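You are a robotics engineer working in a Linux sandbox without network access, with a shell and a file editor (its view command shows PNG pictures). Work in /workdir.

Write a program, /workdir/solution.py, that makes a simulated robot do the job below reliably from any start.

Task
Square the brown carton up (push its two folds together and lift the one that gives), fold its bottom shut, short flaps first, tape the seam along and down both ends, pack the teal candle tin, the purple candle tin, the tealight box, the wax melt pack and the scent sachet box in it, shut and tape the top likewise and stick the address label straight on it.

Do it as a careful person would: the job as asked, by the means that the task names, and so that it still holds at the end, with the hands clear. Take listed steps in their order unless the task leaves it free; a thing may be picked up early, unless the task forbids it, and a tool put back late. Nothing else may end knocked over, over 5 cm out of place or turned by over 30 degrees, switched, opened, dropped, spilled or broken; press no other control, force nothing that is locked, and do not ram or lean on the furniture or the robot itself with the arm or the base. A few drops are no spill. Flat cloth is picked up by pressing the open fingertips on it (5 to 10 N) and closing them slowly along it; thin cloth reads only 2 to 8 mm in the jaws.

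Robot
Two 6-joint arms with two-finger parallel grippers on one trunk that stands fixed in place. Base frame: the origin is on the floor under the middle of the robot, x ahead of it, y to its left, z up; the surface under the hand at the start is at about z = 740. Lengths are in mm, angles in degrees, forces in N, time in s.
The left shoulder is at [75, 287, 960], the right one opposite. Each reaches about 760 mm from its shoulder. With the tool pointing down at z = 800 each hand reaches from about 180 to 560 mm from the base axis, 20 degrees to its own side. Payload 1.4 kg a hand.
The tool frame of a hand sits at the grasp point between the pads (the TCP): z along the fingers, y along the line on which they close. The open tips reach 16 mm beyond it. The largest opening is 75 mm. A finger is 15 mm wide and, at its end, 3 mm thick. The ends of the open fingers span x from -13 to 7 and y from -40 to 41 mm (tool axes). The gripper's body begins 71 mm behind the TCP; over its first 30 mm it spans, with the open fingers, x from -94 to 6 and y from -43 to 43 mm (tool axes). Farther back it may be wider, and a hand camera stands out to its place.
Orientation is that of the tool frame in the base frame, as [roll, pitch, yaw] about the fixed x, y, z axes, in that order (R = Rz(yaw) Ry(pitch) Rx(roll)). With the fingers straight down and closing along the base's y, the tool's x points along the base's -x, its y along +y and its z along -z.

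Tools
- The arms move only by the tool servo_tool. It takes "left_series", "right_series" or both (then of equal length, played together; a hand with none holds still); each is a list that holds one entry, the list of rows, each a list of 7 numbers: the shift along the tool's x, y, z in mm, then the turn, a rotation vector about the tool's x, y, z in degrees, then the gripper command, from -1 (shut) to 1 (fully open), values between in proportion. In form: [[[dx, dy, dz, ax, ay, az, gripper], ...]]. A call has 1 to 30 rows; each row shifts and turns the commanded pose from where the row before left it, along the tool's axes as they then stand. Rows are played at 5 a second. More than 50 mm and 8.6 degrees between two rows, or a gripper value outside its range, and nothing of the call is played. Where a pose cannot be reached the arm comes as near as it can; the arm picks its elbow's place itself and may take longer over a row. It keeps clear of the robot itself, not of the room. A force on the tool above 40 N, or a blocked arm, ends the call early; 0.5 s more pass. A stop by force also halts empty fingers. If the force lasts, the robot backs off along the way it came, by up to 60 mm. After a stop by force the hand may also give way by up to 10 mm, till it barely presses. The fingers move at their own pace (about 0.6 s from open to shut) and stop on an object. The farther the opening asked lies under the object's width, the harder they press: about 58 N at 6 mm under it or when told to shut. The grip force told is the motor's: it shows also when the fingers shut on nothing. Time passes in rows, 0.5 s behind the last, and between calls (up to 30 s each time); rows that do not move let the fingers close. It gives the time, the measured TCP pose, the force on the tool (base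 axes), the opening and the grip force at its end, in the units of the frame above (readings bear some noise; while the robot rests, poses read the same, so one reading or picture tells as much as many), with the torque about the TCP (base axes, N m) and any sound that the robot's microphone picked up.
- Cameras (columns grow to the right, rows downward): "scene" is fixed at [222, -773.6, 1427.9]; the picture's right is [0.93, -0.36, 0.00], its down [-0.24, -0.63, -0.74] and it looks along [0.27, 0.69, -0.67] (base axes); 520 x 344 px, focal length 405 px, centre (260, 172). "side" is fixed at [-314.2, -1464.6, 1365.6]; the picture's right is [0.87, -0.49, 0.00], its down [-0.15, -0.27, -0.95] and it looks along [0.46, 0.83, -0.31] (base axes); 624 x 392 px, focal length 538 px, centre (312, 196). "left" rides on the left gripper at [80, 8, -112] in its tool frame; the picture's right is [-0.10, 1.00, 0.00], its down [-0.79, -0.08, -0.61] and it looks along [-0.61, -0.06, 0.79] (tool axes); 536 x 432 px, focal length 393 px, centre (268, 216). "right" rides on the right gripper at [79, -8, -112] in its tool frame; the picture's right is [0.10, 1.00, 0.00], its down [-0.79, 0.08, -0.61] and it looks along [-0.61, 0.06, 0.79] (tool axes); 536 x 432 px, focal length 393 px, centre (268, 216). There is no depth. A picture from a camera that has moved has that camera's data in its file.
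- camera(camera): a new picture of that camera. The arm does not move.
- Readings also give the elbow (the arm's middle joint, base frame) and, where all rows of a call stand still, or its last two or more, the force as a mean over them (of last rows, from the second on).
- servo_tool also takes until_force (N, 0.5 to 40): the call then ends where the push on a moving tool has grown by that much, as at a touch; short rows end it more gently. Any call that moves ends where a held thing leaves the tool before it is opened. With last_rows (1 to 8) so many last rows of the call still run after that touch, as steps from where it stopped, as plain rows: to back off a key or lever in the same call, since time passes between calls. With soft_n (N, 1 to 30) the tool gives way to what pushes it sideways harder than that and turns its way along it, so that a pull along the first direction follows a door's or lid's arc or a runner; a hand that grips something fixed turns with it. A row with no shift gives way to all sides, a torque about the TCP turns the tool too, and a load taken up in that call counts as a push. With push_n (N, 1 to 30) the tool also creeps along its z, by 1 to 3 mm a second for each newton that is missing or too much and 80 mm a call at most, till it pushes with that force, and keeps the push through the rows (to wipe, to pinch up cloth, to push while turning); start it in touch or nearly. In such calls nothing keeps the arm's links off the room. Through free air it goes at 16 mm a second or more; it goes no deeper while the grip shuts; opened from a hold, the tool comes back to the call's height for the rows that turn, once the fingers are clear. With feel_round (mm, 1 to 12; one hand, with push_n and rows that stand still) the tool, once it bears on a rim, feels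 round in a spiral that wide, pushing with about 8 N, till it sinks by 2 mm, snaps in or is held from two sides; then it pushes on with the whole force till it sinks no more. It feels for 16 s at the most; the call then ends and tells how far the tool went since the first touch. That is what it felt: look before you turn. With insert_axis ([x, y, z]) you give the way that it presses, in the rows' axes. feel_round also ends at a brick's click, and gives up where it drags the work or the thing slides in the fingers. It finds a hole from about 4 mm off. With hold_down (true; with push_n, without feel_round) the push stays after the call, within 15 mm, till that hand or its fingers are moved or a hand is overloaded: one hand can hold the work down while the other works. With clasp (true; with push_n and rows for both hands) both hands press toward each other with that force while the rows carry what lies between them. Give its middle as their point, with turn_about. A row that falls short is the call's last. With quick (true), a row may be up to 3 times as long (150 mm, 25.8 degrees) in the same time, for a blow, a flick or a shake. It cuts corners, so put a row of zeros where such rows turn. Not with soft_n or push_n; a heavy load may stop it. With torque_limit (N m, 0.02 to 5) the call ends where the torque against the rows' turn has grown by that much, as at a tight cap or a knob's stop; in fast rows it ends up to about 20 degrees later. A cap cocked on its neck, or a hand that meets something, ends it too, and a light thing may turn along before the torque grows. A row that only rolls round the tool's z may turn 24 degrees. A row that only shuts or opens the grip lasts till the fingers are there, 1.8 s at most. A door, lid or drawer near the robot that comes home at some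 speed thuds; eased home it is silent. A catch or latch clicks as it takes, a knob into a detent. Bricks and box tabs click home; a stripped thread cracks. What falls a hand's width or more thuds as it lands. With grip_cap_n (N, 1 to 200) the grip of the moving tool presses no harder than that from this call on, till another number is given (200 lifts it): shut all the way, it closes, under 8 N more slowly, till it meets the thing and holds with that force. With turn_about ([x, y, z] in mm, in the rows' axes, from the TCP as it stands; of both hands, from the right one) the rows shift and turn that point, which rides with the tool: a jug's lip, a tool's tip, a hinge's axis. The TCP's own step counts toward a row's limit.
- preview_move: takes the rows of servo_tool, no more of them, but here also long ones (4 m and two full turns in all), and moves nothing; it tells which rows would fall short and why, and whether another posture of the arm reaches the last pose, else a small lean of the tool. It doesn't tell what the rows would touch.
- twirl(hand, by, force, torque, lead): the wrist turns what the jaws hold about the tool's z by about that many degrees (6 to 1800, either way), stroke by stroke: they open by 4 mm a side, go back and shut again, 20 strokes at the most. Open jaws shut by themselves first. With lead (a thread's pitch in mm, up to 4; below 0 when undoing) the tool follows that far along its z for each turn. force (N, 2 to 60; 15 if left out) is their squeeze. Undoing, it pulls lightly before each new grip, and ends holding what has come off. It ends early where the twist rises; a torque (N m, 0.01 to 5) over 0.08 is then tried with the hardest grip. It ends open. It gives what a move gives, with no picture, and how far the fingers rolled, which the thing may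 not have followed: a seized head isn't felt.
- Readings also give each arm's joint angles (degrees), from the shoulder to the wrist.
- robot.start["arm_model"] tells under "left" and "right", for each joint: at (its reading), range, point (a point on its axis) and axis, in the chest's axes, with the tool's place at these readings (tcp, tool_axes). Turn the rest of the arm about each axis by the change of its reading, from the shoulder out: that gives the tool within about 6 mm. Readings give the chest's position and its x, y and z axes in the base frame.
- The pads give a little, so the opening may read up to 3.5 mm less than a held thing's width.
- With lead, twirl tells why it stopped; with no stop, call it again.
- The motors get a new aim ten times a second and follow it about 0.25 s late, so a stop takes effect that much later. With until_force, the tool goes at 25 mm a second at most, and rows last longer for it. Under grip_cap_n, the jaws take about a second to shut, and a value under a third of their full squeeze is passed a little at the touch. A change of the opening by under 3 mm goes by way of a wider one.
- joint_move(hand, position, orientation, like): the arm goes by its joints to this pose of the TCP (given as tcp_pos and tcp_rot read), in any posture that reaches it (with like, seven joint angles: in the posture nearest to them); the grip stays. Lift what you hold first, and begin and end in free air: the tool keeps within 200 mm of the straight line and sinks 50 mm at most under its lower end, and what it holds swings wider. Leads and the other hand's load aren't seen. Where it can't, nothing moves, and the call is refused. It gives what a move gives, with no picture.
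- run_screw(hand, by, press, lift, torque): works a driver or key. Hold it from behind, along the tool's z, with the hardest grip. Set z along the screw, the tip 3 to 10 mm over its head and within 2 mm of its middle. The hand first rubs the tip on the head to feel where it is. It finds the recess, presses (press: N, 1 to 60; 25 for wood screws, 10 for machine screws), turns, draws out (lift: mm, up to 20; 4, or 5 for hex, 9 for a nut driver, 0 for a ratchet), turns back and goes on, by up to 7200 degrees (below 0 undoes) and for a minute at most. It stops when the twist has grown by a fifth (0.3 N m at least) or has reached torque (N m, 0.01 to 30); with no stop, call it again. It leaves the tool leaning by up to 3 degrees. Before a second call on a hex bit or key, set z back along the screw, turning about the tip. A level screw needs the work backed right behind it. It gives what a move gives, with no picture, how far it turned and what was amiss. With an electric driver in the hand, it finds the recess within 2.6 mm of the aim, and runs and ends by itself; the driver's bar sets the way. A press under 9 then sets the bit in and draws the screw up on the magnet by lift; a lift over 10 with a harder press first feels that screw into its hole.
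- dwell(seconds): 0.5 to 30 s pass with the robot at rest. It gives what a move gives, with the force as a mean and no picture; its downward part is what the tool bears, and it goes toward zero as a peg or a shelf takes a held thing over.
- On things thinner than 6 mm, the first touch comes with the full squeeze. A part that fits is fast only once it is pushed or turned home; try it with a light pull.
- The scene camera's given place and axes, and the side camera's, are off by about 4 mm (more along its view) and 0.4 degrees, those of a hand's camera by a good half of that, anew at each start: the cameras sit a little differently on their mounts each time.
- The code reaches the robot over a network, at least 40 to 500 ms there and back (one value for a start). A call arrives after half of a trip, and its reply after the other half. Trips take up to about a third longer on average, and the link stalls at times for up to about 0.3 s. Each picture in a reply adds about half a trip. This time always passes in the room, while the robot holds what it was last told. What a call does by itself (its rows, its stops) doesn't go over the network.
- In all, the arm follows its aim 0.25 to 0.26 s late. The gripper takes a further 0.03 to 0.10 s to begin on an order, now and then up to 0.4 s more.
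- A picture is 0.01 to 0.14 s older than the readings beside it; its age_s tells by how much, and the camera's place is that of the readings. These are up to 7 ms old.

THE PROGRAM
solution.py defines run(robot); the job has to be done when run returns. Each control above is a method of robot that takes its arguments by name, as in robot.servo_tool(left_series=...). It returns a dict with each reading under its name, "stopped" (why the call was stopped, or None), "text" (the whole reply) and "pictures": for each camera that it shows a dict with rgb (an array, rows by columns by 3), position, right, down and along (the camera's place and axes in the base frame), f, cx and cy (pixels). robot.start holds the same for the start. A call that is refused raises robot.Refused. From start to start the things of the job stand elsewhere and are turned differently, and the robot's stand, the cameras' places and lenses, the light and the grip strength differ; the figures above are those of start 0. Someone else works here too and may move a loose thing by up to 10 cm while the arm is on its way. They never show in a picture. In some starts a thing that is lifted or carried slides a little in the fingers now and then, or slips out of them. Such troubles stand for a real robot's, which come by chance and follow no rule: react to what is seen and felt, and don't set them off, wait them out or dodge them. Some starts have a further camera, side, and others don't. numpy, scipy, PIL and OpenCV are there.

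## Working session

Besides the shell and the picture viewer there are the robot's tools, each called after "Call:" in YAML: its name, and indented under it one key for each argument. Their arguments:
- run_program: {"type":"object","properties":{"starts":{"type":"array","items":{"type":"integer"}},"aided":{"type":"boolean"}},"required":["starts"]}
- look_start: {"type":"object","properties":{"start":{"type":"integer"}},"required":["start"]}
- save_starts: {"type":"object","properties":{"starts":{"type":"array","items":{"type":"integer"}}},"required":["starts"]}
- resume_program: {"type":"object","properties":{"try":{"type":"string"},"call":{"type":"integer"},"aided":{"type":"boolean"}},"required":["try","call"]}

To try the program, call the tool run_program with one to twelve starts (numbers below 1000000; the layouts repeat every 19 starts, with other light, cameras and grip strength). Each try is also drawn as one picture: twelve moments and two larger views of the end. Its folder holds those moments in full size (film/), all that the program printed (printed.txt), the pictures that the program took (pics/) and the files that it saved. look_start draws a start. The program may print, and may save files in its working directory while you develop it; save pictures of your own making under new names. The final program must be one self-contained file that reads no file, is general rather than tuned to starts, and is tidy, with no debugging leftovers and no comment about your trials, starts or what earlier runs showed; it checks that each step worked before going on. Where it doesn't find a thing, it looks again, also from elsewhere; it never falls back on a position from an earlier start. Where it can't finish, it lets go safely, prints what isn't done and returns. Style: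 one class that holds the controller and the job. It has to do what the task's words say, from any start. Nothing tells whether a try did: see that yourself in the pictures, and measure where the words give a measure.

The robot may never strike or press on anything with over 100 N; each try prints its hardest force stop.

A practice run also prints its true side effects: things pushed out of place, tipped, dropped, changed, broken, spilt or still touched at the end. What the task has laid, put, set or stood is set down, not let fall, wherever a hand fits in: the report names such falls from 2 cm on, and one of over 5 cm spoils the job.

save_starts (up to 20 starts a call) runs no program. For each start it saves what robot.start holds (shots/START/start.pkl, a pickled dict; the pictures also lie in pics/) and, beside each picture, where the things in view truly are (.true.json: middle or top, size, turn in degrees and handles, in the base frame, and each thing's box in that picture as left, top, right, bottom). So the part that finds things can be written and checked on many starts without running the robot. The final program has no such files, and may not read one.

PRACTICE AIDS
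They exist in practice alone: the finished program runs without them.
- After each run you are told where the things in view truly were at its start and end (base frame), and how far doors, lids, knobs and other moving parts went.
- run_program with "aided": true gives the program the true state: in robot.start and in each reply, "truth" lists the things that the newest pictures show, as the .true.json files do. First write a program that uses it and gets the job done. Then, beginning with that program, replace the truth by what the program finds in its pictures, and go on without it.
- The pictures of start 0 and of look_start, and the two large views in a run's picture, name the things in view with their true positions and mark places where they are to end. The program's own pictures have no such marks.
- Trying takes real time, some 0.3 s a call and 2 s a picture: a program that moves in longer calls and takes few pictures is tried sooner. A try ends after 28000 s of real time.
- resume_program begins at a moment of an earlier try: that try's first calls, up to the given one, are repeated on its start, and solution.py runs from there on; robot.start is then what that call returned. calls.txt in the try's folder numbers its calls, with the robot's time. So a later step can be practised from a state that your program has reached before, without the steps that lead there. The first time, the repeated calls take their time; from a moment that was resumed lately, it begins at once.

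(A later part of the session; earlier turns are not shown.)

```bash
cd /workdir && cat tools/full.py tools/r.sh tools/build.sh tools/w.sh tools/g.sh; cat src/h_job.py src/g_label.py src/d_goods.py
```

```text
import sys; sys.path.insert(0,'/workdir')
from aid import *
@main
def run(robot):
    p=Aid(robot); GOODSLOG[0]=1; p.work_through()
#!/bin/bash
# usage: r.sh 'python body using p, first'
cd /workdir; tools/build.sh
{ echo "import sys; sys.path.insert(0,'/workdir')
from aid import *
@main
def run(robot):
    p,first=auto(robot); GOODSLOG[0]=1"; echo "$1" | sed 's/^/    /'; } > solution.py
#!/bin/bash
cd /workdir; cat src/[a-y]_*.py > packer.py
#!/bin/bash
cd /workdir; tools/build.sh; export OMP_NUM_THREADS=1; A=(); B=(); k=0; for s in "$@"; do if ((k++%2)); then B+=($s); else A+=($s); fi; done
python tools/whole.py ${A[@]} > view/w1.txt 2>&1 & python tools/whole.py ${B[@]} > view/w2.txt 2>&1; wait
cat view/w1.txt view/w2.txt | grep -v -E '^ *$|^ +[~^]+$' | sed 's/fake: out of range/OOR/' | uniq -w 8 | cut -c1-220
#!/bin/bash
# usage: g.sh [from] [to] [width]: the newest run's log, shortened
d=${D:-$(ls -d /workdir/runs/* | tail -1)}; POS=${POS:-} /workdir/tools/v.sh $(basename $d) ${1:-0} ${2:-9999} 400 | sed -E 's/ (kw|lbf|rbf|fbf|kbf|lw|rw)=(8[6-9]|9[0-4])//g' | sed -E "${DROP:-s/x/x/}" | grep -v -E "${SKIP:-^zzz}" | cut -c1-${3:-200}

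    # The job

    def bring(self, goal, height=0):
        """Takes the carton to a place, unless it is there. A squared one is clasped at this height."""
        for tries in range(4):
            for hand in HANDS:
                self.park(hand)
            if not self.spot(CARTON, [self.look('scene')]):
                self.seek(CARTON)
            if (np.abs(self.places[CARTON] - goal) < vec(12, 15, 3) * (1 + tries / 2)).all():
                return
            if height:
                self.shove(goal, (0, height))
            else:
                self.drag(goal)
        raise Failed('the carton could not be brought to its place')

    def prepare(self):
        self.survey()
        self.gun_home = self.places[GUN]
        self.lay_out()
        self.log('layout', self.front, self.flat, self.work, self.final, self.places[CARTON], self.places[LABEL], self.places[GUN])

    def square_up(self):
        self.clear_zone()
        for hardest in (25, 31, 31, 37):
            self.bring(self.flat)
            if self.square(hardest):
                return
        raise Failed('the carton does not open')

    def upend(self):
        if cramped(self.flat):
            self.bring(self.work, 15)
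        skew = self.turn_over(TUBE, UPENDED)
        for _ in range(4):
            if abs(skew) < 8:
                return
            self.true_up(skew)
            skew = self.inspect(UPENDED)[1]
        raise Failed('the carton does not stay square')

    def seal(self, place):
        self.ready_gun()
        self.bring(place, 0.55 * self.top)
        self.tape()

    def right_way_up(self):
        self.turn_over((153, 177, 90), LYING)
        self.turn_over(LYING, UPRIGHT)

    def work_through(self, first=0):
        steps = [('survey', self.prepare), ('square', self.square_up), ('upend', self.upend),
                 ('shut', self.shut_bottom), ('tape', lambda: self.seal(self.work)), ('upright', self.right_way_up),
                 *((name.split()[0], lambda name=name: self.pack(name)) for name in GOODS),
                 ('shut2', self.shut_top), ('tape2', lambda: self.seal(self.final))]
        for name, step in steps[first:]:
            step()
            self.save(name)

    # The label

    def pinching(self, place, height, turned, tilt, spin):
        """The pose of a hand that has the near end of the label between a finger above and one below."""
        rot = tool(place[2] + turned, 90 - tilt) @ rz(np.where(spin > 0, 90, -90))
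        return at_tip(within(place, -33, 0, height), rot)

    def label_place(self, along, side):
        """A place for the label on the carton, beside the seam."""
        return *np.moveaxis(self.on_carton(along, np.where(side > 0, 40, -40), 0), -1, 0)[:2], self.places[CARTON][2]

    def take_label(self):
        """Pinches the label's free end and peels it off. Returns the grip and the place that it is meant for."""
        def make(turned, tilt, spin, along, side):
            pos, rot = self.pinching(self.places[LABEL], LABEL_HEIGHT + vec(12, 0, 70), turned, tilt, spin)
            pos = pos - np.outer((50, 0, 45), rz(self.places[LABEL][2])[:, 0])
            end = self.pinching(self.label_place(along, side), self.top + vec(70, 9), turned, tilt, spin)
            return {'left': (np.concatenate([pos, end[0]], 1),
                             np.concatenate([np.repeat(rot, 3, 1), np.repeat(end[1], 2, 1)], 1))}

        self.spot(LABEL, [self.peek('left', within(self.places[LABEL], 0, 0, LABEL_HEIGHT), 300)])
        numbers = self.approach(LABEL, make, [(-45, 0, 45), (10, 20, 35), (-1, 0, 1), (-45, -35, 0), (-1, 0, 1)],
                                lambda: self.obstacles(LABEL, CARTON),
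                                lambda: self.blocks[LABEL] + self.blocks[CARTON], 30)
        before, grasp, lifted, *_ = spelled(make, numbers)['left']
        self.settle('left', before)
        self.look('left')
        self.move('left', grasp, step=15)
        self.look('left')
        self.set_grip('left', 0, rest=2, grip_cap_n=200)
        self.log('pinched', self.width('left'))
        self.move('left', blend(grasp, lifted, 0.3), step=8)
        self.log('peeling')
        self.cam('scene')
        self.move('left', lifted, step=8)
        self.log('peeled')
        self.look('left')
        self.cam('scene')
        return numbers

    def stick_label(self):
        turned, tilt, spin, along, side = self.take_label()
        place = self.label_place(along, side)
        down = self.pinching(place, self.top + 9, turned, tilt, spin)
        self.settle_over('left', down, 80)
        self.log('over')
        self.cam('scene')
        self.peek('right', within(place, 0, 0, self.top + 40), 300, (30, 40, 0)) if 0 else None
        for height in (50, 35, 20, 10, 0):
            self.move('left', shifted(down, height * UP), step=8)
            self.log('lower', height)
        self.cam('scene')
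        self.holding.add('left')

        def make(*stance):
            return {'right': at_tip(within(place, 28, 0, self.top + vec(60, 3)), tool(*stance))}

        numbers = self.approach(CARTON, make, [(-30, 30, 110), (-10, 15, 45), (-20, 0, 50)],
                                lambda: self.obstacles(CARTON), lambda: self.blocks[CARTON], 0)
        above, press = spelled(make, numbers)['right']
        self.look('right')
        self.move('right', press, pushing('right', press, -12 * UP), step=10)
        self.log('pressed')
        self.grip['left'] = 14
        self.shift('left', 7 * UP, rest=3)
        self.log('opened')
        self.look('right')
        for _ in range(4):
            self.shift('left', -15 * rz(place[2])[:, 0], step=6)
            self.log('back')
        self.look('right')
        self.holding.clear()
        self.move('right', press, above, step=15)
        self.look('right')
        self.park('left')
        self.log('stuck')

    # The goods

    def free_spot(self, hand, name, near):
        """The point nearest to another at which a hand can put a thing down outside the carton's zone, or None."""
        radius = self.radius(name)
        spots = points(*np.meshgrid(np.arange(self.front + radius + 5, self.behind, 10),
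                                    np.arange(-600, self.left_edge - radius - 5, 10)), TABLE + 15).reshape(-1, 3)
        reach = np.linalg.norm(spots[:, :2] - (60, 300 * SIDE[hand]), axis=1)
        room = clearance(spots[:, None], radius, self.obstacles(name, 'table'))
        able = (reach > 230) & (reach < 570) & (room > 8) & (self.zone.query(spots[:, :2])[0] > radius + 10)
        cost = np.linalg.norm(spots[:, :2] - near, axis=1) + 6 * np.maximum(30 - room, 0) + 3 * np.maximum(reach - 480, 0)
        return spots[able][cost[able].argmin(), :2] if able.any() else None

    def radius(self, name):
        return np.linalg.norm(self.shapes[name][1][0][:, :2], axis=1).max()

    def size(self, name):
        return np.ptp(self.shapes[name][1][0], axis=0)

    def gripping(self, name, base, rot, pitch, offset):
        """The pose of a hand that holds one of the goods, which stands on this point and is turned like this."""
        tips = base + np.asarray(offset)[..., None] * rot[..., 0] + max(self.size(name)[2] - 24, 8) * rot[..., 2]
        return at_tip(tips, rot @ tool(0, pitch))

    def outline(self, name, *grip):
        """Balls at the corners of a held thing, in tool axes."""
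        pos, rot = self.gripping(name, 0, np.eye(3), *grip)
        corners = self.shapes[name][1][0]
        corners = corners[::1 if len(corners) == 8 else 3]
        return np.column_stack([(corners - pos) @ rot, np.full(len(corners), 3)])

    def carrying(self, hand, name, goal=(), grip=None):
        """The maker of the paths, and its ranges, for taking one of the goods and putting it down at a goal.

        The goal has x, y and, if that matters, a yaw. The grip, if given, is a pitch and an offset.
        """
        length, width, _ = self.size(name)

        def make(pitch, offset, *yaws):
            poses = []
            for place, yaw in zip((self.places[name], goal), yaws):
                if length > width + 1 and len(place) > 2:
                    yaw = yaw - wrap(yaw - place[2], 180)
                pos, rot = self.gripping(name, points(*place[:2], TABLE + vec(70, 0)), rz(yaw), pitch, offset)
                poses.append((pos, np.broadcast_to(rot, pos.shape + (3,))))
            return {hand: tuple(np.concatenate(parts, 1) for parts in zip(*poses))}

        play = max((length - width) / 2, 0.1)
        ranges = [(value - 0.1, value, value + 0.1) for value in grip] if grip else [(-45, 5, 60), (-play, 0, play)]
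        towards = [heading(vec(*place[:2]) - (60, 300 * SIDE[hand])) for place in (self.places[name], goal) if len(place)]
        return make, ranges + [(toward - 150, toward, toward + 150) for toward in towards]

    def ease(self, hand, name, *purpose):
        """The mark for carrying one of the goods."""
        return self.plan(*self.carrying(hand, name, *purpose), self.obstacles('table', name),
                         self.blocks['table'], min(self.size(name)[1] + 24, OPEN))[1]

    def take(self, hand, name, *purpose):
        """Takes one of the goods and lifts it. Returns the path that was planned for carrying it."""
        width = self.size(name)[1]
        make, ranges = self.carrying(hand, name, *purpose)
        numbers = self.approach(name, make, ranges, lambda: self.obstacles('table', name),
                                lambda: self.blocks['table'], min(width + 24, OPEN), [hand])
        path = spelled(make, numbers)[hand]
        self.settle(hand, shifted(path[1], 50 * UP))
        if self.move(hand, path[1], step=20, until_force=15):
            raise Slipped
        self.set_grip(hand, 0, rest=4, grip_cap_n=30)
        self.log('took', name, self.width(hand))
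        if abs(self.width(hand) - width) > 7:
            raise Slipped
        self.held[hand] = self.outline(name, *numbers[:2])
        del self.blocks[name]
        self.move(hand, path[0], step=25)
        return path

    def put(self, hand, name, pose):
        """Lowers one of the goods till it stands, and opens the fingers a little."""
        if not self.move(hand, shifted(pose, 3 * UP), step=20, until_force=10):
            self.feel({hand: -3 * UP}, 6, 1.5)
        self.log('put', name, self.lag(hand))
        self.held[hand] = None
        self.set_grip(hand, self.size(name)[1] + 9)

    def retrace(self, hand, name):
        """Finds again a thing that a hand has let go or lost."""
        self.held[hand] = None
        self.set_grip(hand, min(self.size(name)[1] + 14, OPEN))
        if self.tip(hand)[2] < TABLE + 60:
            self.shift(hand, 70 * UP, step=25)
        self.note(name, self.places[name])
        if not self.spot(name, [self.look(hand)]):
            self.seek(name)

    def carry(self, hand, name, goal):
        """Takes one of the goods to a goal on the table."""
        try:
            _, grasp, _, down = self.take(hand, name, goal)
            self.settle_over(hand, down, 50)
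            self.put(hand, name, down)
            self.places[name] = vec(*goal[:2], self.places[name][2] + heading(down[1][:, 1]) - heading(grasp[1][:, 1]))
        except Slipped:
            self.places[name] = vec(*self.tip(hand)[:2], self.places[name][2])
        self.retrace(hand, name)

    def settle_over(self, hand, pose, height):
        """Takes a hand through free air to exactly this high over a pose."""
        self.travel(hand, (pose[0] + height * UP, pose[1]), step=30)
        self.settle(hand, (pose[0] + height * UP, pose[1]))

    def set_aside(self, name, near):
        """Takes one of the goods to a free spot near a point, with the hand that has more room for it."""
        choices = []
        for hand in HANDS:
            goal = self.free_spot(hand, name, near)
            if goal is not None:
                choices.append((min(self.ease(hand, name, goal), 0.5) - np.linalg.norm(goal - near) / 1000, hand, goal))
        if not choices:
            raise Failed(f'there is no free spot for the {name}')
        _, hand, goal = max(choices, key=lambda choice: choice[0])
        self.carry(hand, name, goal)
        self.park(hand)

    def clear_zone(self):
        """Takes the goods out of the zone in which the carton is made up."""
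        for _ in range(10):
            gaps = {name: self.zone.query(self.places[name][:2])[0] - self.radius(name) for name in GOODS}
            name = min(gaps, key=gaps.get)
            if gaps[name] > 2:
                return
            self.set_aside(name, self.places[name][:2])
        raise Failed('the table could not be cleared for the carton')

    def stage(self, name, grip):
        """Puts one of the goods where the right hand can take it in the grip that packs."""
        def make(x, y, yaw):
            return {'right': self.gripping(name, points(x, y, TABLE + vec(70, 0)), rz(yaw), *grip)}

        nearest = max(self.front + 45, 250)
        self.held['right'] = self.outline(name, *grip)
        goal, _ = self.plan(make, [(nearest, nearest + 10, 470), (-40, 50, 170), (-70, 140, 175)],
                            self.obstacles('table', name), self.blocks['table'], OPEN)
        self.held['right'] = None
        hand = max(HANDS, key=lambda hand: self.ease(hand, name, goal))
        self.carry(hand, name, goal)
        if hand == 'left':
            self.park(hand)

    def stowing(self, name):
        """The right hand's way down into the carton with one of the goods.

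        The hand fits in only near the middle of the carton's length. It leans so that the fingers keep off the wall.
        """
        along, across, height, roll, slide = SLOTS[name]
        lifts = vec(200 - height, 150 - height, 95, 50, 20, 0)
        shares = np.interp(lifts, (50, lifts[0]), (0, 1))
        rots = rz(self.places[CARTON][2]) @ rx(roll + shares * (12 - roll)) @ rz(180 * (along > 0))
        bases = within(self.places[CARTON], along + slide * (lifts == 0), across + shares * (18 - across),
                       height + lifts + self.size(name)[1] / 2 * sin(abs(roll)))
        return list(zip(*self.gripping(name, bases, rots, *packing_grip(name))))

    def pack(self, name):
        """Sets one of the goods down in its slot in the carton."""
        grip = packing_grip(name)
        for _ in range(3):
            if self.ease('right', name, (), grip) > 0.5:
                break
            self.stage(name, grip)
        self.take('right', name, (), grip)
        self.spot(CARTON, [self.look('scene')])
        self.settle_over('right', self.stowing(name)[0], 10)
        before = self.places[CARTON]
        self.spot(CARTON, [self.look('scene'), self.look('right')])
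        if np.abs(self.places[CARTON] - before).max() < 20:
            self.note(CARTON, before)
        path = self.stowing(name)
        self.settle('right', path[0])
        self.move('right', *path[1:4], step=20)
        self.log('in', self.lag('right'))
        self.move('right', path[4], step=20)
        self.log('low', self.lag('right'))
        self.put('right', name, path[-1])
        self.move('right', *path[::-1], step=20)
        self.log('out')
        self.look('right')
```

```bash
cd /workdir && cat src/e_square.py
```

```text
    # Making the carton up

    def free_places(self, name, needs, places, dislike=0):
        """These places, those in front that are near the first and keep some points on the table and clear of things."""
        spots = within(places.T[..., None], *needs)
        room = clearance(spots, 0, self.obstacles('table', name, *GOODS))
        overhang = self.front - np.where(needs[2] < 20, spots[..., 0], 999).min(1)
        cost = np.linalg.norm((places - places[0]) * (1, 1, 3), axis=1) + dislike
        return places[(cost + 12 * np.maximum(25 - room, 0) + 4 * np.maximum(overhang, 0)).argsort()]

    def lay_out(self):
        """Chooses the places for the work, for its end and for squaring the carton, and the zone that they take up."""
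        turning = np.hstack([area((-80, 80), (-50, 50), 10), area((-100, 100), (-75, 140), 25),
                             area((-150, 150), (-100, 60), 40)])
        taping = np.hstack([turning, area((-220, -110), (-32, 32), 50), area((110, 200), (-32, 32), 40)])
        out = np.clip(self.front - 310, 0, 50)
        places = grid((400 + out, -160 + out, 0), [(390, 450), (-230, -110), (-1, 1)])
        places[:, 2] += -56 + 0.06 * (places[:, 0] - 400) + 0.1 * np.minimum(places[:, 1] + 170, 0)
        self.work = self.free_places(CARTON, taping, places)[0]
        self.final = self.free_places(CARTON, taping, grid((435, -200, -64), [(425, 450), (-235, -175), (-67, -62)]))[0]
        gun = area((-170, 165), (-70, 65), 25)
        self.ready = self.free_places(GUN, gun, grid((max(400, self.front + 70), -600, 34),
                                                     [(350, 430), (-640, -570), (28, 40)]))[0]
        hands = area((-325, 280), (-40, 95), 20)
        self.flat = self.flat_place(hands)
        swept = [within(self.work, *turning), within(self.flat, *hands), within(self.places[GUN], *gun),
                 within(self.ready, *gun), within(self.work, *area((-30, 150), (140, 260), 0))]
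        swept += [within(place, *area((-181, 181), (-125, 125), 0)) for place in self.between(self.flat, (0, 0.5, 1)).T]
        self.zone = cKDTree(np.vstack(swept)[:, :2])

    def flat_place(self, hands):
        """A place at which the hands have room to square the carton, with few of the goods at the points they pass."""
        places = grid((max(self.front + 100, 375), -215, -88), [(285, 435), (-320, -200), (-98, -78)], 6)
        spots = within(places.T[..., None], *hands)
        dislike = 70 * cramped(places.T) + 70 * sum(clearance(spots, 0, self.blocks[name]) < 15 for name in GOODS)
        places = self.free_places(CARTON, area((-181, 181), (-60, 125), 10), places, dislike)
        stances = np.array([(yaw, pitch) * 2 for yaw in (-8, 0, 8) for pitch in (0, 12, 25)]).T[..., None]
        marks = [self.rate(self.opening(place)[0](*stances), self.obstacles('table', CARTON, *GOODS),
                           self.blocks['table'], 0).min(0).max() for place in places]
        return places[np.minimum(marks, 0.7).argmax()]

    def reshape(self, form, skew=0):
        """Takes note of the carton's form."""
        self.top = form[1]
        self.shapes[CARTON] = 'brown', [carton(*form, skew)]
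        self.note(CARTON, self.places[CARTON])

    def on_carton(self, along, across, height):
        """A point given along the seam, across it and above the carton's upper creases."""
        return within(self.places[CARTON], along, across, self.top + height)

    def inspect(self, *forms):
        """Finds the squared carton. Tells which of these forms it has, and by how much its ends are off square."""
        last = self.places[CARTON]
        self.blocks[CARTON] = [block(within(last, 0, 0, 0), rz(last[2]), (130, 130, 255))]
        for hand in HANDS:
            self.park(hand)
        scene = self.look('scene')
        for hand, stance in (('left', (-20, 35, 0)), ('right', (0, 30, 0)), ('left', (20, 20, 0))):
            views = [scene, self.peek(hand, within(last, 0, 0, 110), 500, stance)]
            self.park(hand)
            finds = []
            for form in forms:
                def shape(numbers):
                    return placed([carton(*form, numbers[3])], numbers)

                found = consensus([scene], 'brown', [carton(*form, 0)], self.behind)
                for guess in [last] + [place for _, place in found[:1]]:
                    guess = vec(*guess, 0)
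                    for numbers in (fit(views, 'brown', shape, guess, (50, 30, 10, 4)),
                                    fit(views, 'brown', shape, fit([scene], 'brown', shape, guess), (15, 8, 4))):
                        finds.append((match(views, 'brown', shape(numbers))[0], form, numbers))
            agreed, form, (x, y, yaw, skew) = max(finds, key=lambda find: find[0])
            self.log('inspect', form, vec(x, y, yaw, skew).round(1), np.round([find[0] for find in finds], 2))
            for view in views: cv2.imwrite(f's{view.call:03d}_{view.name}.jpg', __import__('aid').draw(view, [shape((x, y, yaw, skew))]))
            if agreed > 0.55:
                self.places[CARTON] = vec(x, y, last[2] + wrap(yaw - last[2], 180))
                self.reshape(form, skew)
                return form, skew
        raise Failed('the carton does not have the form that it should have')

    def stand_up(self, before, after):
        """Takes the lying carton by its upper near flap and stands it at the place of work, that end up."""
        tilts = vec(0, 0, 10, 20, 32, 44, 56, 68, 80, 90, 90, 90)
        turns = tilts + vec(18, 18, 8, 0, 0, 1, 2, 3, 3, 3, 3, 3)
        lifts = vec(0, 0, 0, 6, *[14] * 6, 3, 3)
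        backs = vec(65, *[0] * 10, 75)
        shares = np.clip((tilts - 20) / 60, 0, 1)

        def frames():
            first, last = (vec(*within(place, 0, across, 0)[:2], place[2])
                           for place, across in ((self.places[CARTON], before[0] / 2), (self.work, -HALF_WIDE)))
            edges = first[:, None] + np.outer(last - first, shares)
            return within(edges, 0, 0, lifts), rz(edges[2]), rz(edges[2]) @ rx(-tilts)

        def make(along, pitch):
            edge, level, tilted = frames()
            flap = level @ rx(90 - turns)
            rot = flap @ tool(0, pitch)
            pinch = edge + tilted @ vec(0, -after[1], 151) + along[..., None] * level[..., 0] + 52 * flap[..., 2]
            return {'left': (pinch - backs[:, None] * rot[..., 2], rot)}

        def touched():
            edge, _, tilted = frames()
            return [block(edge + tilted @ vec(0, 15 - before[0] / 2, 76), tilted, (107, before[0] / 2 - 15, 76))]

        path = spelled(make, self.approach(CARTON, make, [(-55, -10, 30), (10, 35, 55)],
                                           lambda: self.obstacles(CARTON), touched, OPEN))['left']
        self.move('left', path[1], step=15)
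        self.set_grip('left', 0, rest=2, grip_cap_n=200)
        self.log('pinched', self.width('left'))
        if self.width('left') > 1:
            self.move('left', *path[2:10], step=20)
            self.settle('left', path[9])
            self.log('up')
            self.move('left', path[10], step=5)
            self.log('down')
            self.note(CARTON, self.work)
        self.set_grip('left', 50)
        self.shift('left', -75 * self.aim['left'][1][:, 2], step=20)

    def turn_over(self, before, after):
        """Tips the carton a quarter turn away from the robot. Tells by how much its ends are off square then."""
        for _ in range(4):
            if after == LYING:
                self.shove(self.work, (-55, 90), (before[0], after[0]))
            else:
                self.stand_up(before, after)
            form, skew = self.inspect(after, before)
            if form == after:
                return skew
        raise Failed('the carton could not be turned over')

    def true_up(self, skew):
        """Turns the standing carton's right end by its flap till the walls stay square. The left hand backs it."""
        farthest = -64 if skew > 0 else 2
        skews = np.concatenate([[skew], np.linspace(skew, farthest, 7), [farthest / 2, 0, 0]])
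        heights, gaps = vec(102, 42, *[44] * 7, 42, 102), vec(35, 10, 6, 4, 2, 0, -2, -2, 2, 6, 35)
        front = -HALF_WIDE * cos(skews)

        def places():
            yaws = self.places[CARTON][2] + 0.5 * np.minimum(skews, 0) * (skew > 0)
            return *within((*self.on_carton(-30, front[0], 0)[:2], yaws), 30, -front, 0).T[:2], yaws

        def make(aside, pitch, *stance):
            ends = places()[2] + 90 - skews
            pinch = within(places(), HALF_LONG, 0, self.top + heights) + aside[..., None] * rz(ends)[..., 0]
            return {'left': at_tip(within(places(), -30, front - gaps, self.top - 10), tool(*stance)),
                    'right': (pinch, tool(ends, pitch))}

        def touched():
            return [block(within(places(), 0, front, 126), rz(places()[2]), (170, 2, 126))]

        ranges = [(-30, 0, 10), (-10, 35, 50), (-100, -45, 40), (5, 30, 65), (-10, 35, 70)]
        paths = spelled(make, self.approach(CARTON, make, ranges, lambda: self.obstacles(CARTON), touched, 0))
        self.set_grip('right', 56)
        self.play({hand: path[1:2] for hand, path in paths.items()}, step=15)
        self.set_grip('right', 0, rest=2, grip_cap_n=200)
        self.log('pinched', self.width('right'))
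        self.play({hand: path[2:8] for hand, path in paths.items()}, step=15)
        self.log('bent')
        self.wait(2)
        self.play({hand: path[8:10] for hand, path in paths.items()}, step=15)
        self.log('back')
        self.set_grip('right', 56)
        self.play({hand: path[10:] for hand, path in paths.items()}, step=20)

    def feel_level(self, poses):
        """Lowers hands to these poses and on till they touch. Returns how much higher that is."""
        self.play({hand: [shifted(pose, 9 * UP)] for hand, pose in poses.items()}, step=15)
        met = self.feel(dict.fromkeys(poses, -3 * UP), 9, 2)
        return {hand: (met[hand] - tip_of(pose))[2] if met else 0.0 for hand, pose in poses.items()}

    def between(self, goal, shares):
        """The x, y and yaw of places on the carton's way to a goal."""
        return self.places[CARTON][:, None] + np.outer(goal - self.places[CARTON], shares)

    def drag(self, goal):
        """Presses the right hand's open fingers on the flat carton and draws it to a place."""
        shares, heights = vec(0, 0, 0.25, 0.5, 0.75, 1, 1), vec(70, 9, 9, 9, 9, 9, 70)

        def make(along, across, yaw, pitch):
            places = self.between(goal, shares)
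            return {'right': at_tip(within(places, along, across, heights), tool(places[2] + yaw, pitch))}

        numbers = self.approach(CARTON, make, [(-110, 0, 110), (-70, 0, 70), (0, 90, 180), (-10, 10, 40)],
                                lambda: self.obstacles('table', CARTON), lambda: [], OPEN)
        path = spelled(make, numbers)['right']
        level = self.feel_level({'right': path[1]})['right']
        pull = capped(path[5][0] - path[1][0], 15) / 5
        self.move('right', *[pushing('right', shifted(pose, level * UP), share * pull - 9 * UP)
                             for pose, share in zip(path[1:6], shares[1:] > 0)], step=15)
        self.log('dragged', level, self.lag('right'))
        self.move('right', shifted(self.pose('right'), 8 * UP), path[6], step=15)
        self.note(CARTON, goal)

    def shove(self, goal, clasp, spans=(0, 0)):
        """Clasps the squared carton at its ends and takes it to a place.

        clasp is a point on the ends: across the carton and over the table. With spans, which tell how far it
        spans across before and after, it is tipped over its far edge on the way.
        """
        angles = vec(0, 0, 0, 15, 30, 45, 57, 68, 79, 90, 90, 90)
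        shares = np.minimum(angles / (0.7 * heading(vec(clasp[1], spans[0] / 2 - clasp[0])) if spans[0] else 79), 1)
        out = HALF_LONG + vec(40, 20, *[3] * 8, 30, 45)
        rise = vec(70, 0, 0, 0, 0, 0, -1, -2, -3, -3, 0, 60) if spans[0] else vec(70, 0, 0, *[4] * 6, 1, 1, 60)
        angles *= spans[0] > 0

        def make(*stances):
            places = self.between(goal, shares)
            near = clasp[0] - spans[0] / 2
            across = near * cos(angles) + clasp[1] * sin(angles) + spans[0] / 2 - shares * sum(spans) / 2
            height = clasp[1] * cos(angles) - near * sin(angles) + rise + 1.5
            return {hand: at_tip(within(places, -SIDE[hand] * out, across + 5 * (angles == 90), height),
                                 rz(places[2] + 90) @ rx(-SIDE[hand] * stances[3 * k])
                                 @ tool(*stances[3 * k + 1:3 * k + 3])) for k, hand in enumerate(HANDS)}

        def touched():
            places, height = self.between(goal, shares), self.shapes[CARTON][1][0][:, 2].max() + spans[0] / 2
            return [block(within(places, 0, 0, 0), rz(places[2]), (HALF_LONG, 150, height)), *self.blocks['table']]

        paths = spelled(make, self.approach(CARTON, make, [(30, 38, 65), (-30, 0, 30), (-20, 0, 35)] * 2,
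                                            lambda: self.obstacles('table', CARTON), touched, 0))
        along = rz(self.between(goal, shares)[2])[..., 0]
        self.play({hand: paths[hand][1:2] for hand in HANDS}, step=15)
        met = self.feel({hand: 5 * SIDE[hand] * along[0] for hand in HANDS}, 8, 3.5)
        if not met:
            self.play({hand: paths[hand][1::-1] for hand in HANDS}, step=15)
            return
        offsets = {hand: (met[hand] - tip_of(paths[hand][2])) @ along[0] for hand in HANDS}
        self.log('met', __import__('dev').f1(offsets.values()))
        spare = (offsets['right'] - offsets['left']) / 2
        aims = {}
        for hand in HANDS:
            shifts = offsets[hand] * (1 - shares) - SIDE[hand] * spare * shares
            paths[hand] = [shifted(pose, shift * way) for pose, shift, way in zip(paths[hand], shifts, along)]
            aims[hand] = [pushing(hand, pose, SIDE[hand] * 5.0 * way + 0.4 * UP)
                          for pose, way in zip(paths[hand], along)]
        self.play({hand: aims[hand][2:10] for hand in HANDS}, step=12)
        self.log('shoved', round(self.span() - 2 * HALF_LONG, 1))
        self.play({hand: paths[hand][9:] for hand in HANDS}, step=15)
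        self.log('released')
        self.note(CARTON, goal)

    def span(self):
        return np.linalg.norm(self.tip('left') - self.tip('right'))

    def squeeze(self, left, right, force, down=2.0):
        """Pushes the fingertips toward each other from these poses, the left ones also down on the table."""
        line = tip_of(right) - tip_of(left)
        line *= force / np.linalg.norm(line)
        return self.play({'left': [pushing('left', left, line - down * UP)],
                          'right': [pushing('right', right, -line)]}, step=12)

    def opening(self, place=None, ends=(0, 0)):
        """The maker of the paths that square the carton, and its ranges. ends tells how far its folds are off."""
        rolls = {'left': np.interp(OPENING, (45, 100, 112), (-28, -45, -58)),
                 'right': np.interp(OPENING, (15, 50, 80, 100, 112), (33, 5, 0, -15, -35))}
        rolls['left'][12:] = -30
        rolls['right'][12:] = -35
        beyond = np.interp(OPENING, (15, 50, 80, 100, 105), (0, 7, 7, 14, 20))
        beyond[12:] = 15
        left = np.array([[-196, 70], [-196, 2]] + [[-186, 3]] * 10 + [[-300, 90]] * 7)
        right = np.stack([29 + 150 * cos(OPENING), 7 + 150 * sin(OPENING)], -1)
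        right[:2] = (198, 70), (198, 2)

        def make(*stances):
            flat = self.places[CARTON] if place is None else place
            paths = {}
            for k, (hand, tips) in enumerate((('left', left), ('right', right))):
                rot = rz(flat[2] + 90) @ rx(rolls[hand]) @ tool(*stances[2 * k:2 * k + 2])
                tips = within(flat, tips[:, 0] + ends[k], 0, tips[:, 1])
                paths[hand] = at_tip(tips + (hand == 'right') * beyond[:, None] * rot[..., 2], rot)
            return paths

        return make, [(-12, 0, 12), (-5, 0, 30)] * 2

    def square(self, hardest):
        """Pushes the flat carton's folds together, lifts the right one and leads it over till the walls stay square.

        The fingertips meet the folds with their edges, which lets the folds turn. Returns whether the carton opened.
        """
        make, ranges = self.opening()
        numbers = self.approach(CARTON, make, ranges, lambda: self.obstacles('table', CARTON),
                                lambda: self.blocks['table'], 0)
        paths = spelled(make, numbers)
        place = self.places[CARTON]
        along = rz(place[2])[:, 0]
        levels = self.feel_level({hand: paths[hand][1] for hand in HANDS})
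        self.log('levels', __import__('dev').f1(levels.values()))
        stop = shifted(paths['left'][1], levels['left'] * UP)
        fold = shifted(paths['right'][1], (levels['right'] + 4) * UP)
        self.move('left', pushing('left', stop, -3 * UP))
        self.move('right', shifted(fold, 6 * UP), fold)
        met = self.feel({'right': -5 * along}, 12, 5)
        if not met:
            self.play({hand: paths[hand][1::-1] for hand in HANDS}, step=15)
            return False
        met = met['right']
        self.log('met', met)
        ends = (self.tip('left') - within(place, -184, 0, 0)) @ along, (met - within(place, 184, 0, 0)) @ along
        fold = shifted(fold, (met - tip_of(fold)) @ along * along)
        self.settle('right', shifted(fold, 7 * along))
        self.move('right', shifted(fold, -2 * along))
        lifted = shifted(fold, 25 * UP)
        for pose, force in ((fold, 4), (fold, 7), (lifted, 7), *((lifted, f) for f in range(10, hardest, 3)), (lifted, 12)):
            self.squeeze(stop, pose, force)
        shut = self.span()
        paths = spelled(self.opening(place, ends)[0], numbers)
        for k in range(2, 10):
            self.squeeze(paths['left'][k], paths['right'][k], np.interp(OPENING[k], (20, 45, 70), (13, 9, 5)), 3)
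            if OPENING[k] == 45 and self.span() > shut - 12:
                self.squeeze(stop, fold, 4)
                self.play({hand: paths[hand][1::-1] for hand in HANDS}, step=15)
                return False
        for k in (10, 11):
            self.play({'left': [paths['left'][k]], 'right': [pushing('right', paths['right'][k], -2 * along - 2.5 * UP)]},
                      step=12)
        pos, rot = paths['left'][11]
        self.play({'left': [(pos - 52 * along + 15 * UP, rot), paths['left'][12]],
                   'right': [pushing('right', paths['right'][k], -along - 4 * UP) for k in (11, 12)]}, step=20)
        self.move('right', *[pushing('right', pose, -3 * UP) for pose in paths['right'][13:16]], step=10)
        self.log('over')
        self.wait(2)
        self.move('right', *paths['right'][16:], step=12)
        self.shift('right', 40 * UP + 30 * along)
        self.log('squared')
        self.places[CARTON] = vec(*within(place, ends[0] - 60, 0, 0)[:2], place[2])
        self.reshape(TUBE)
        return True
```

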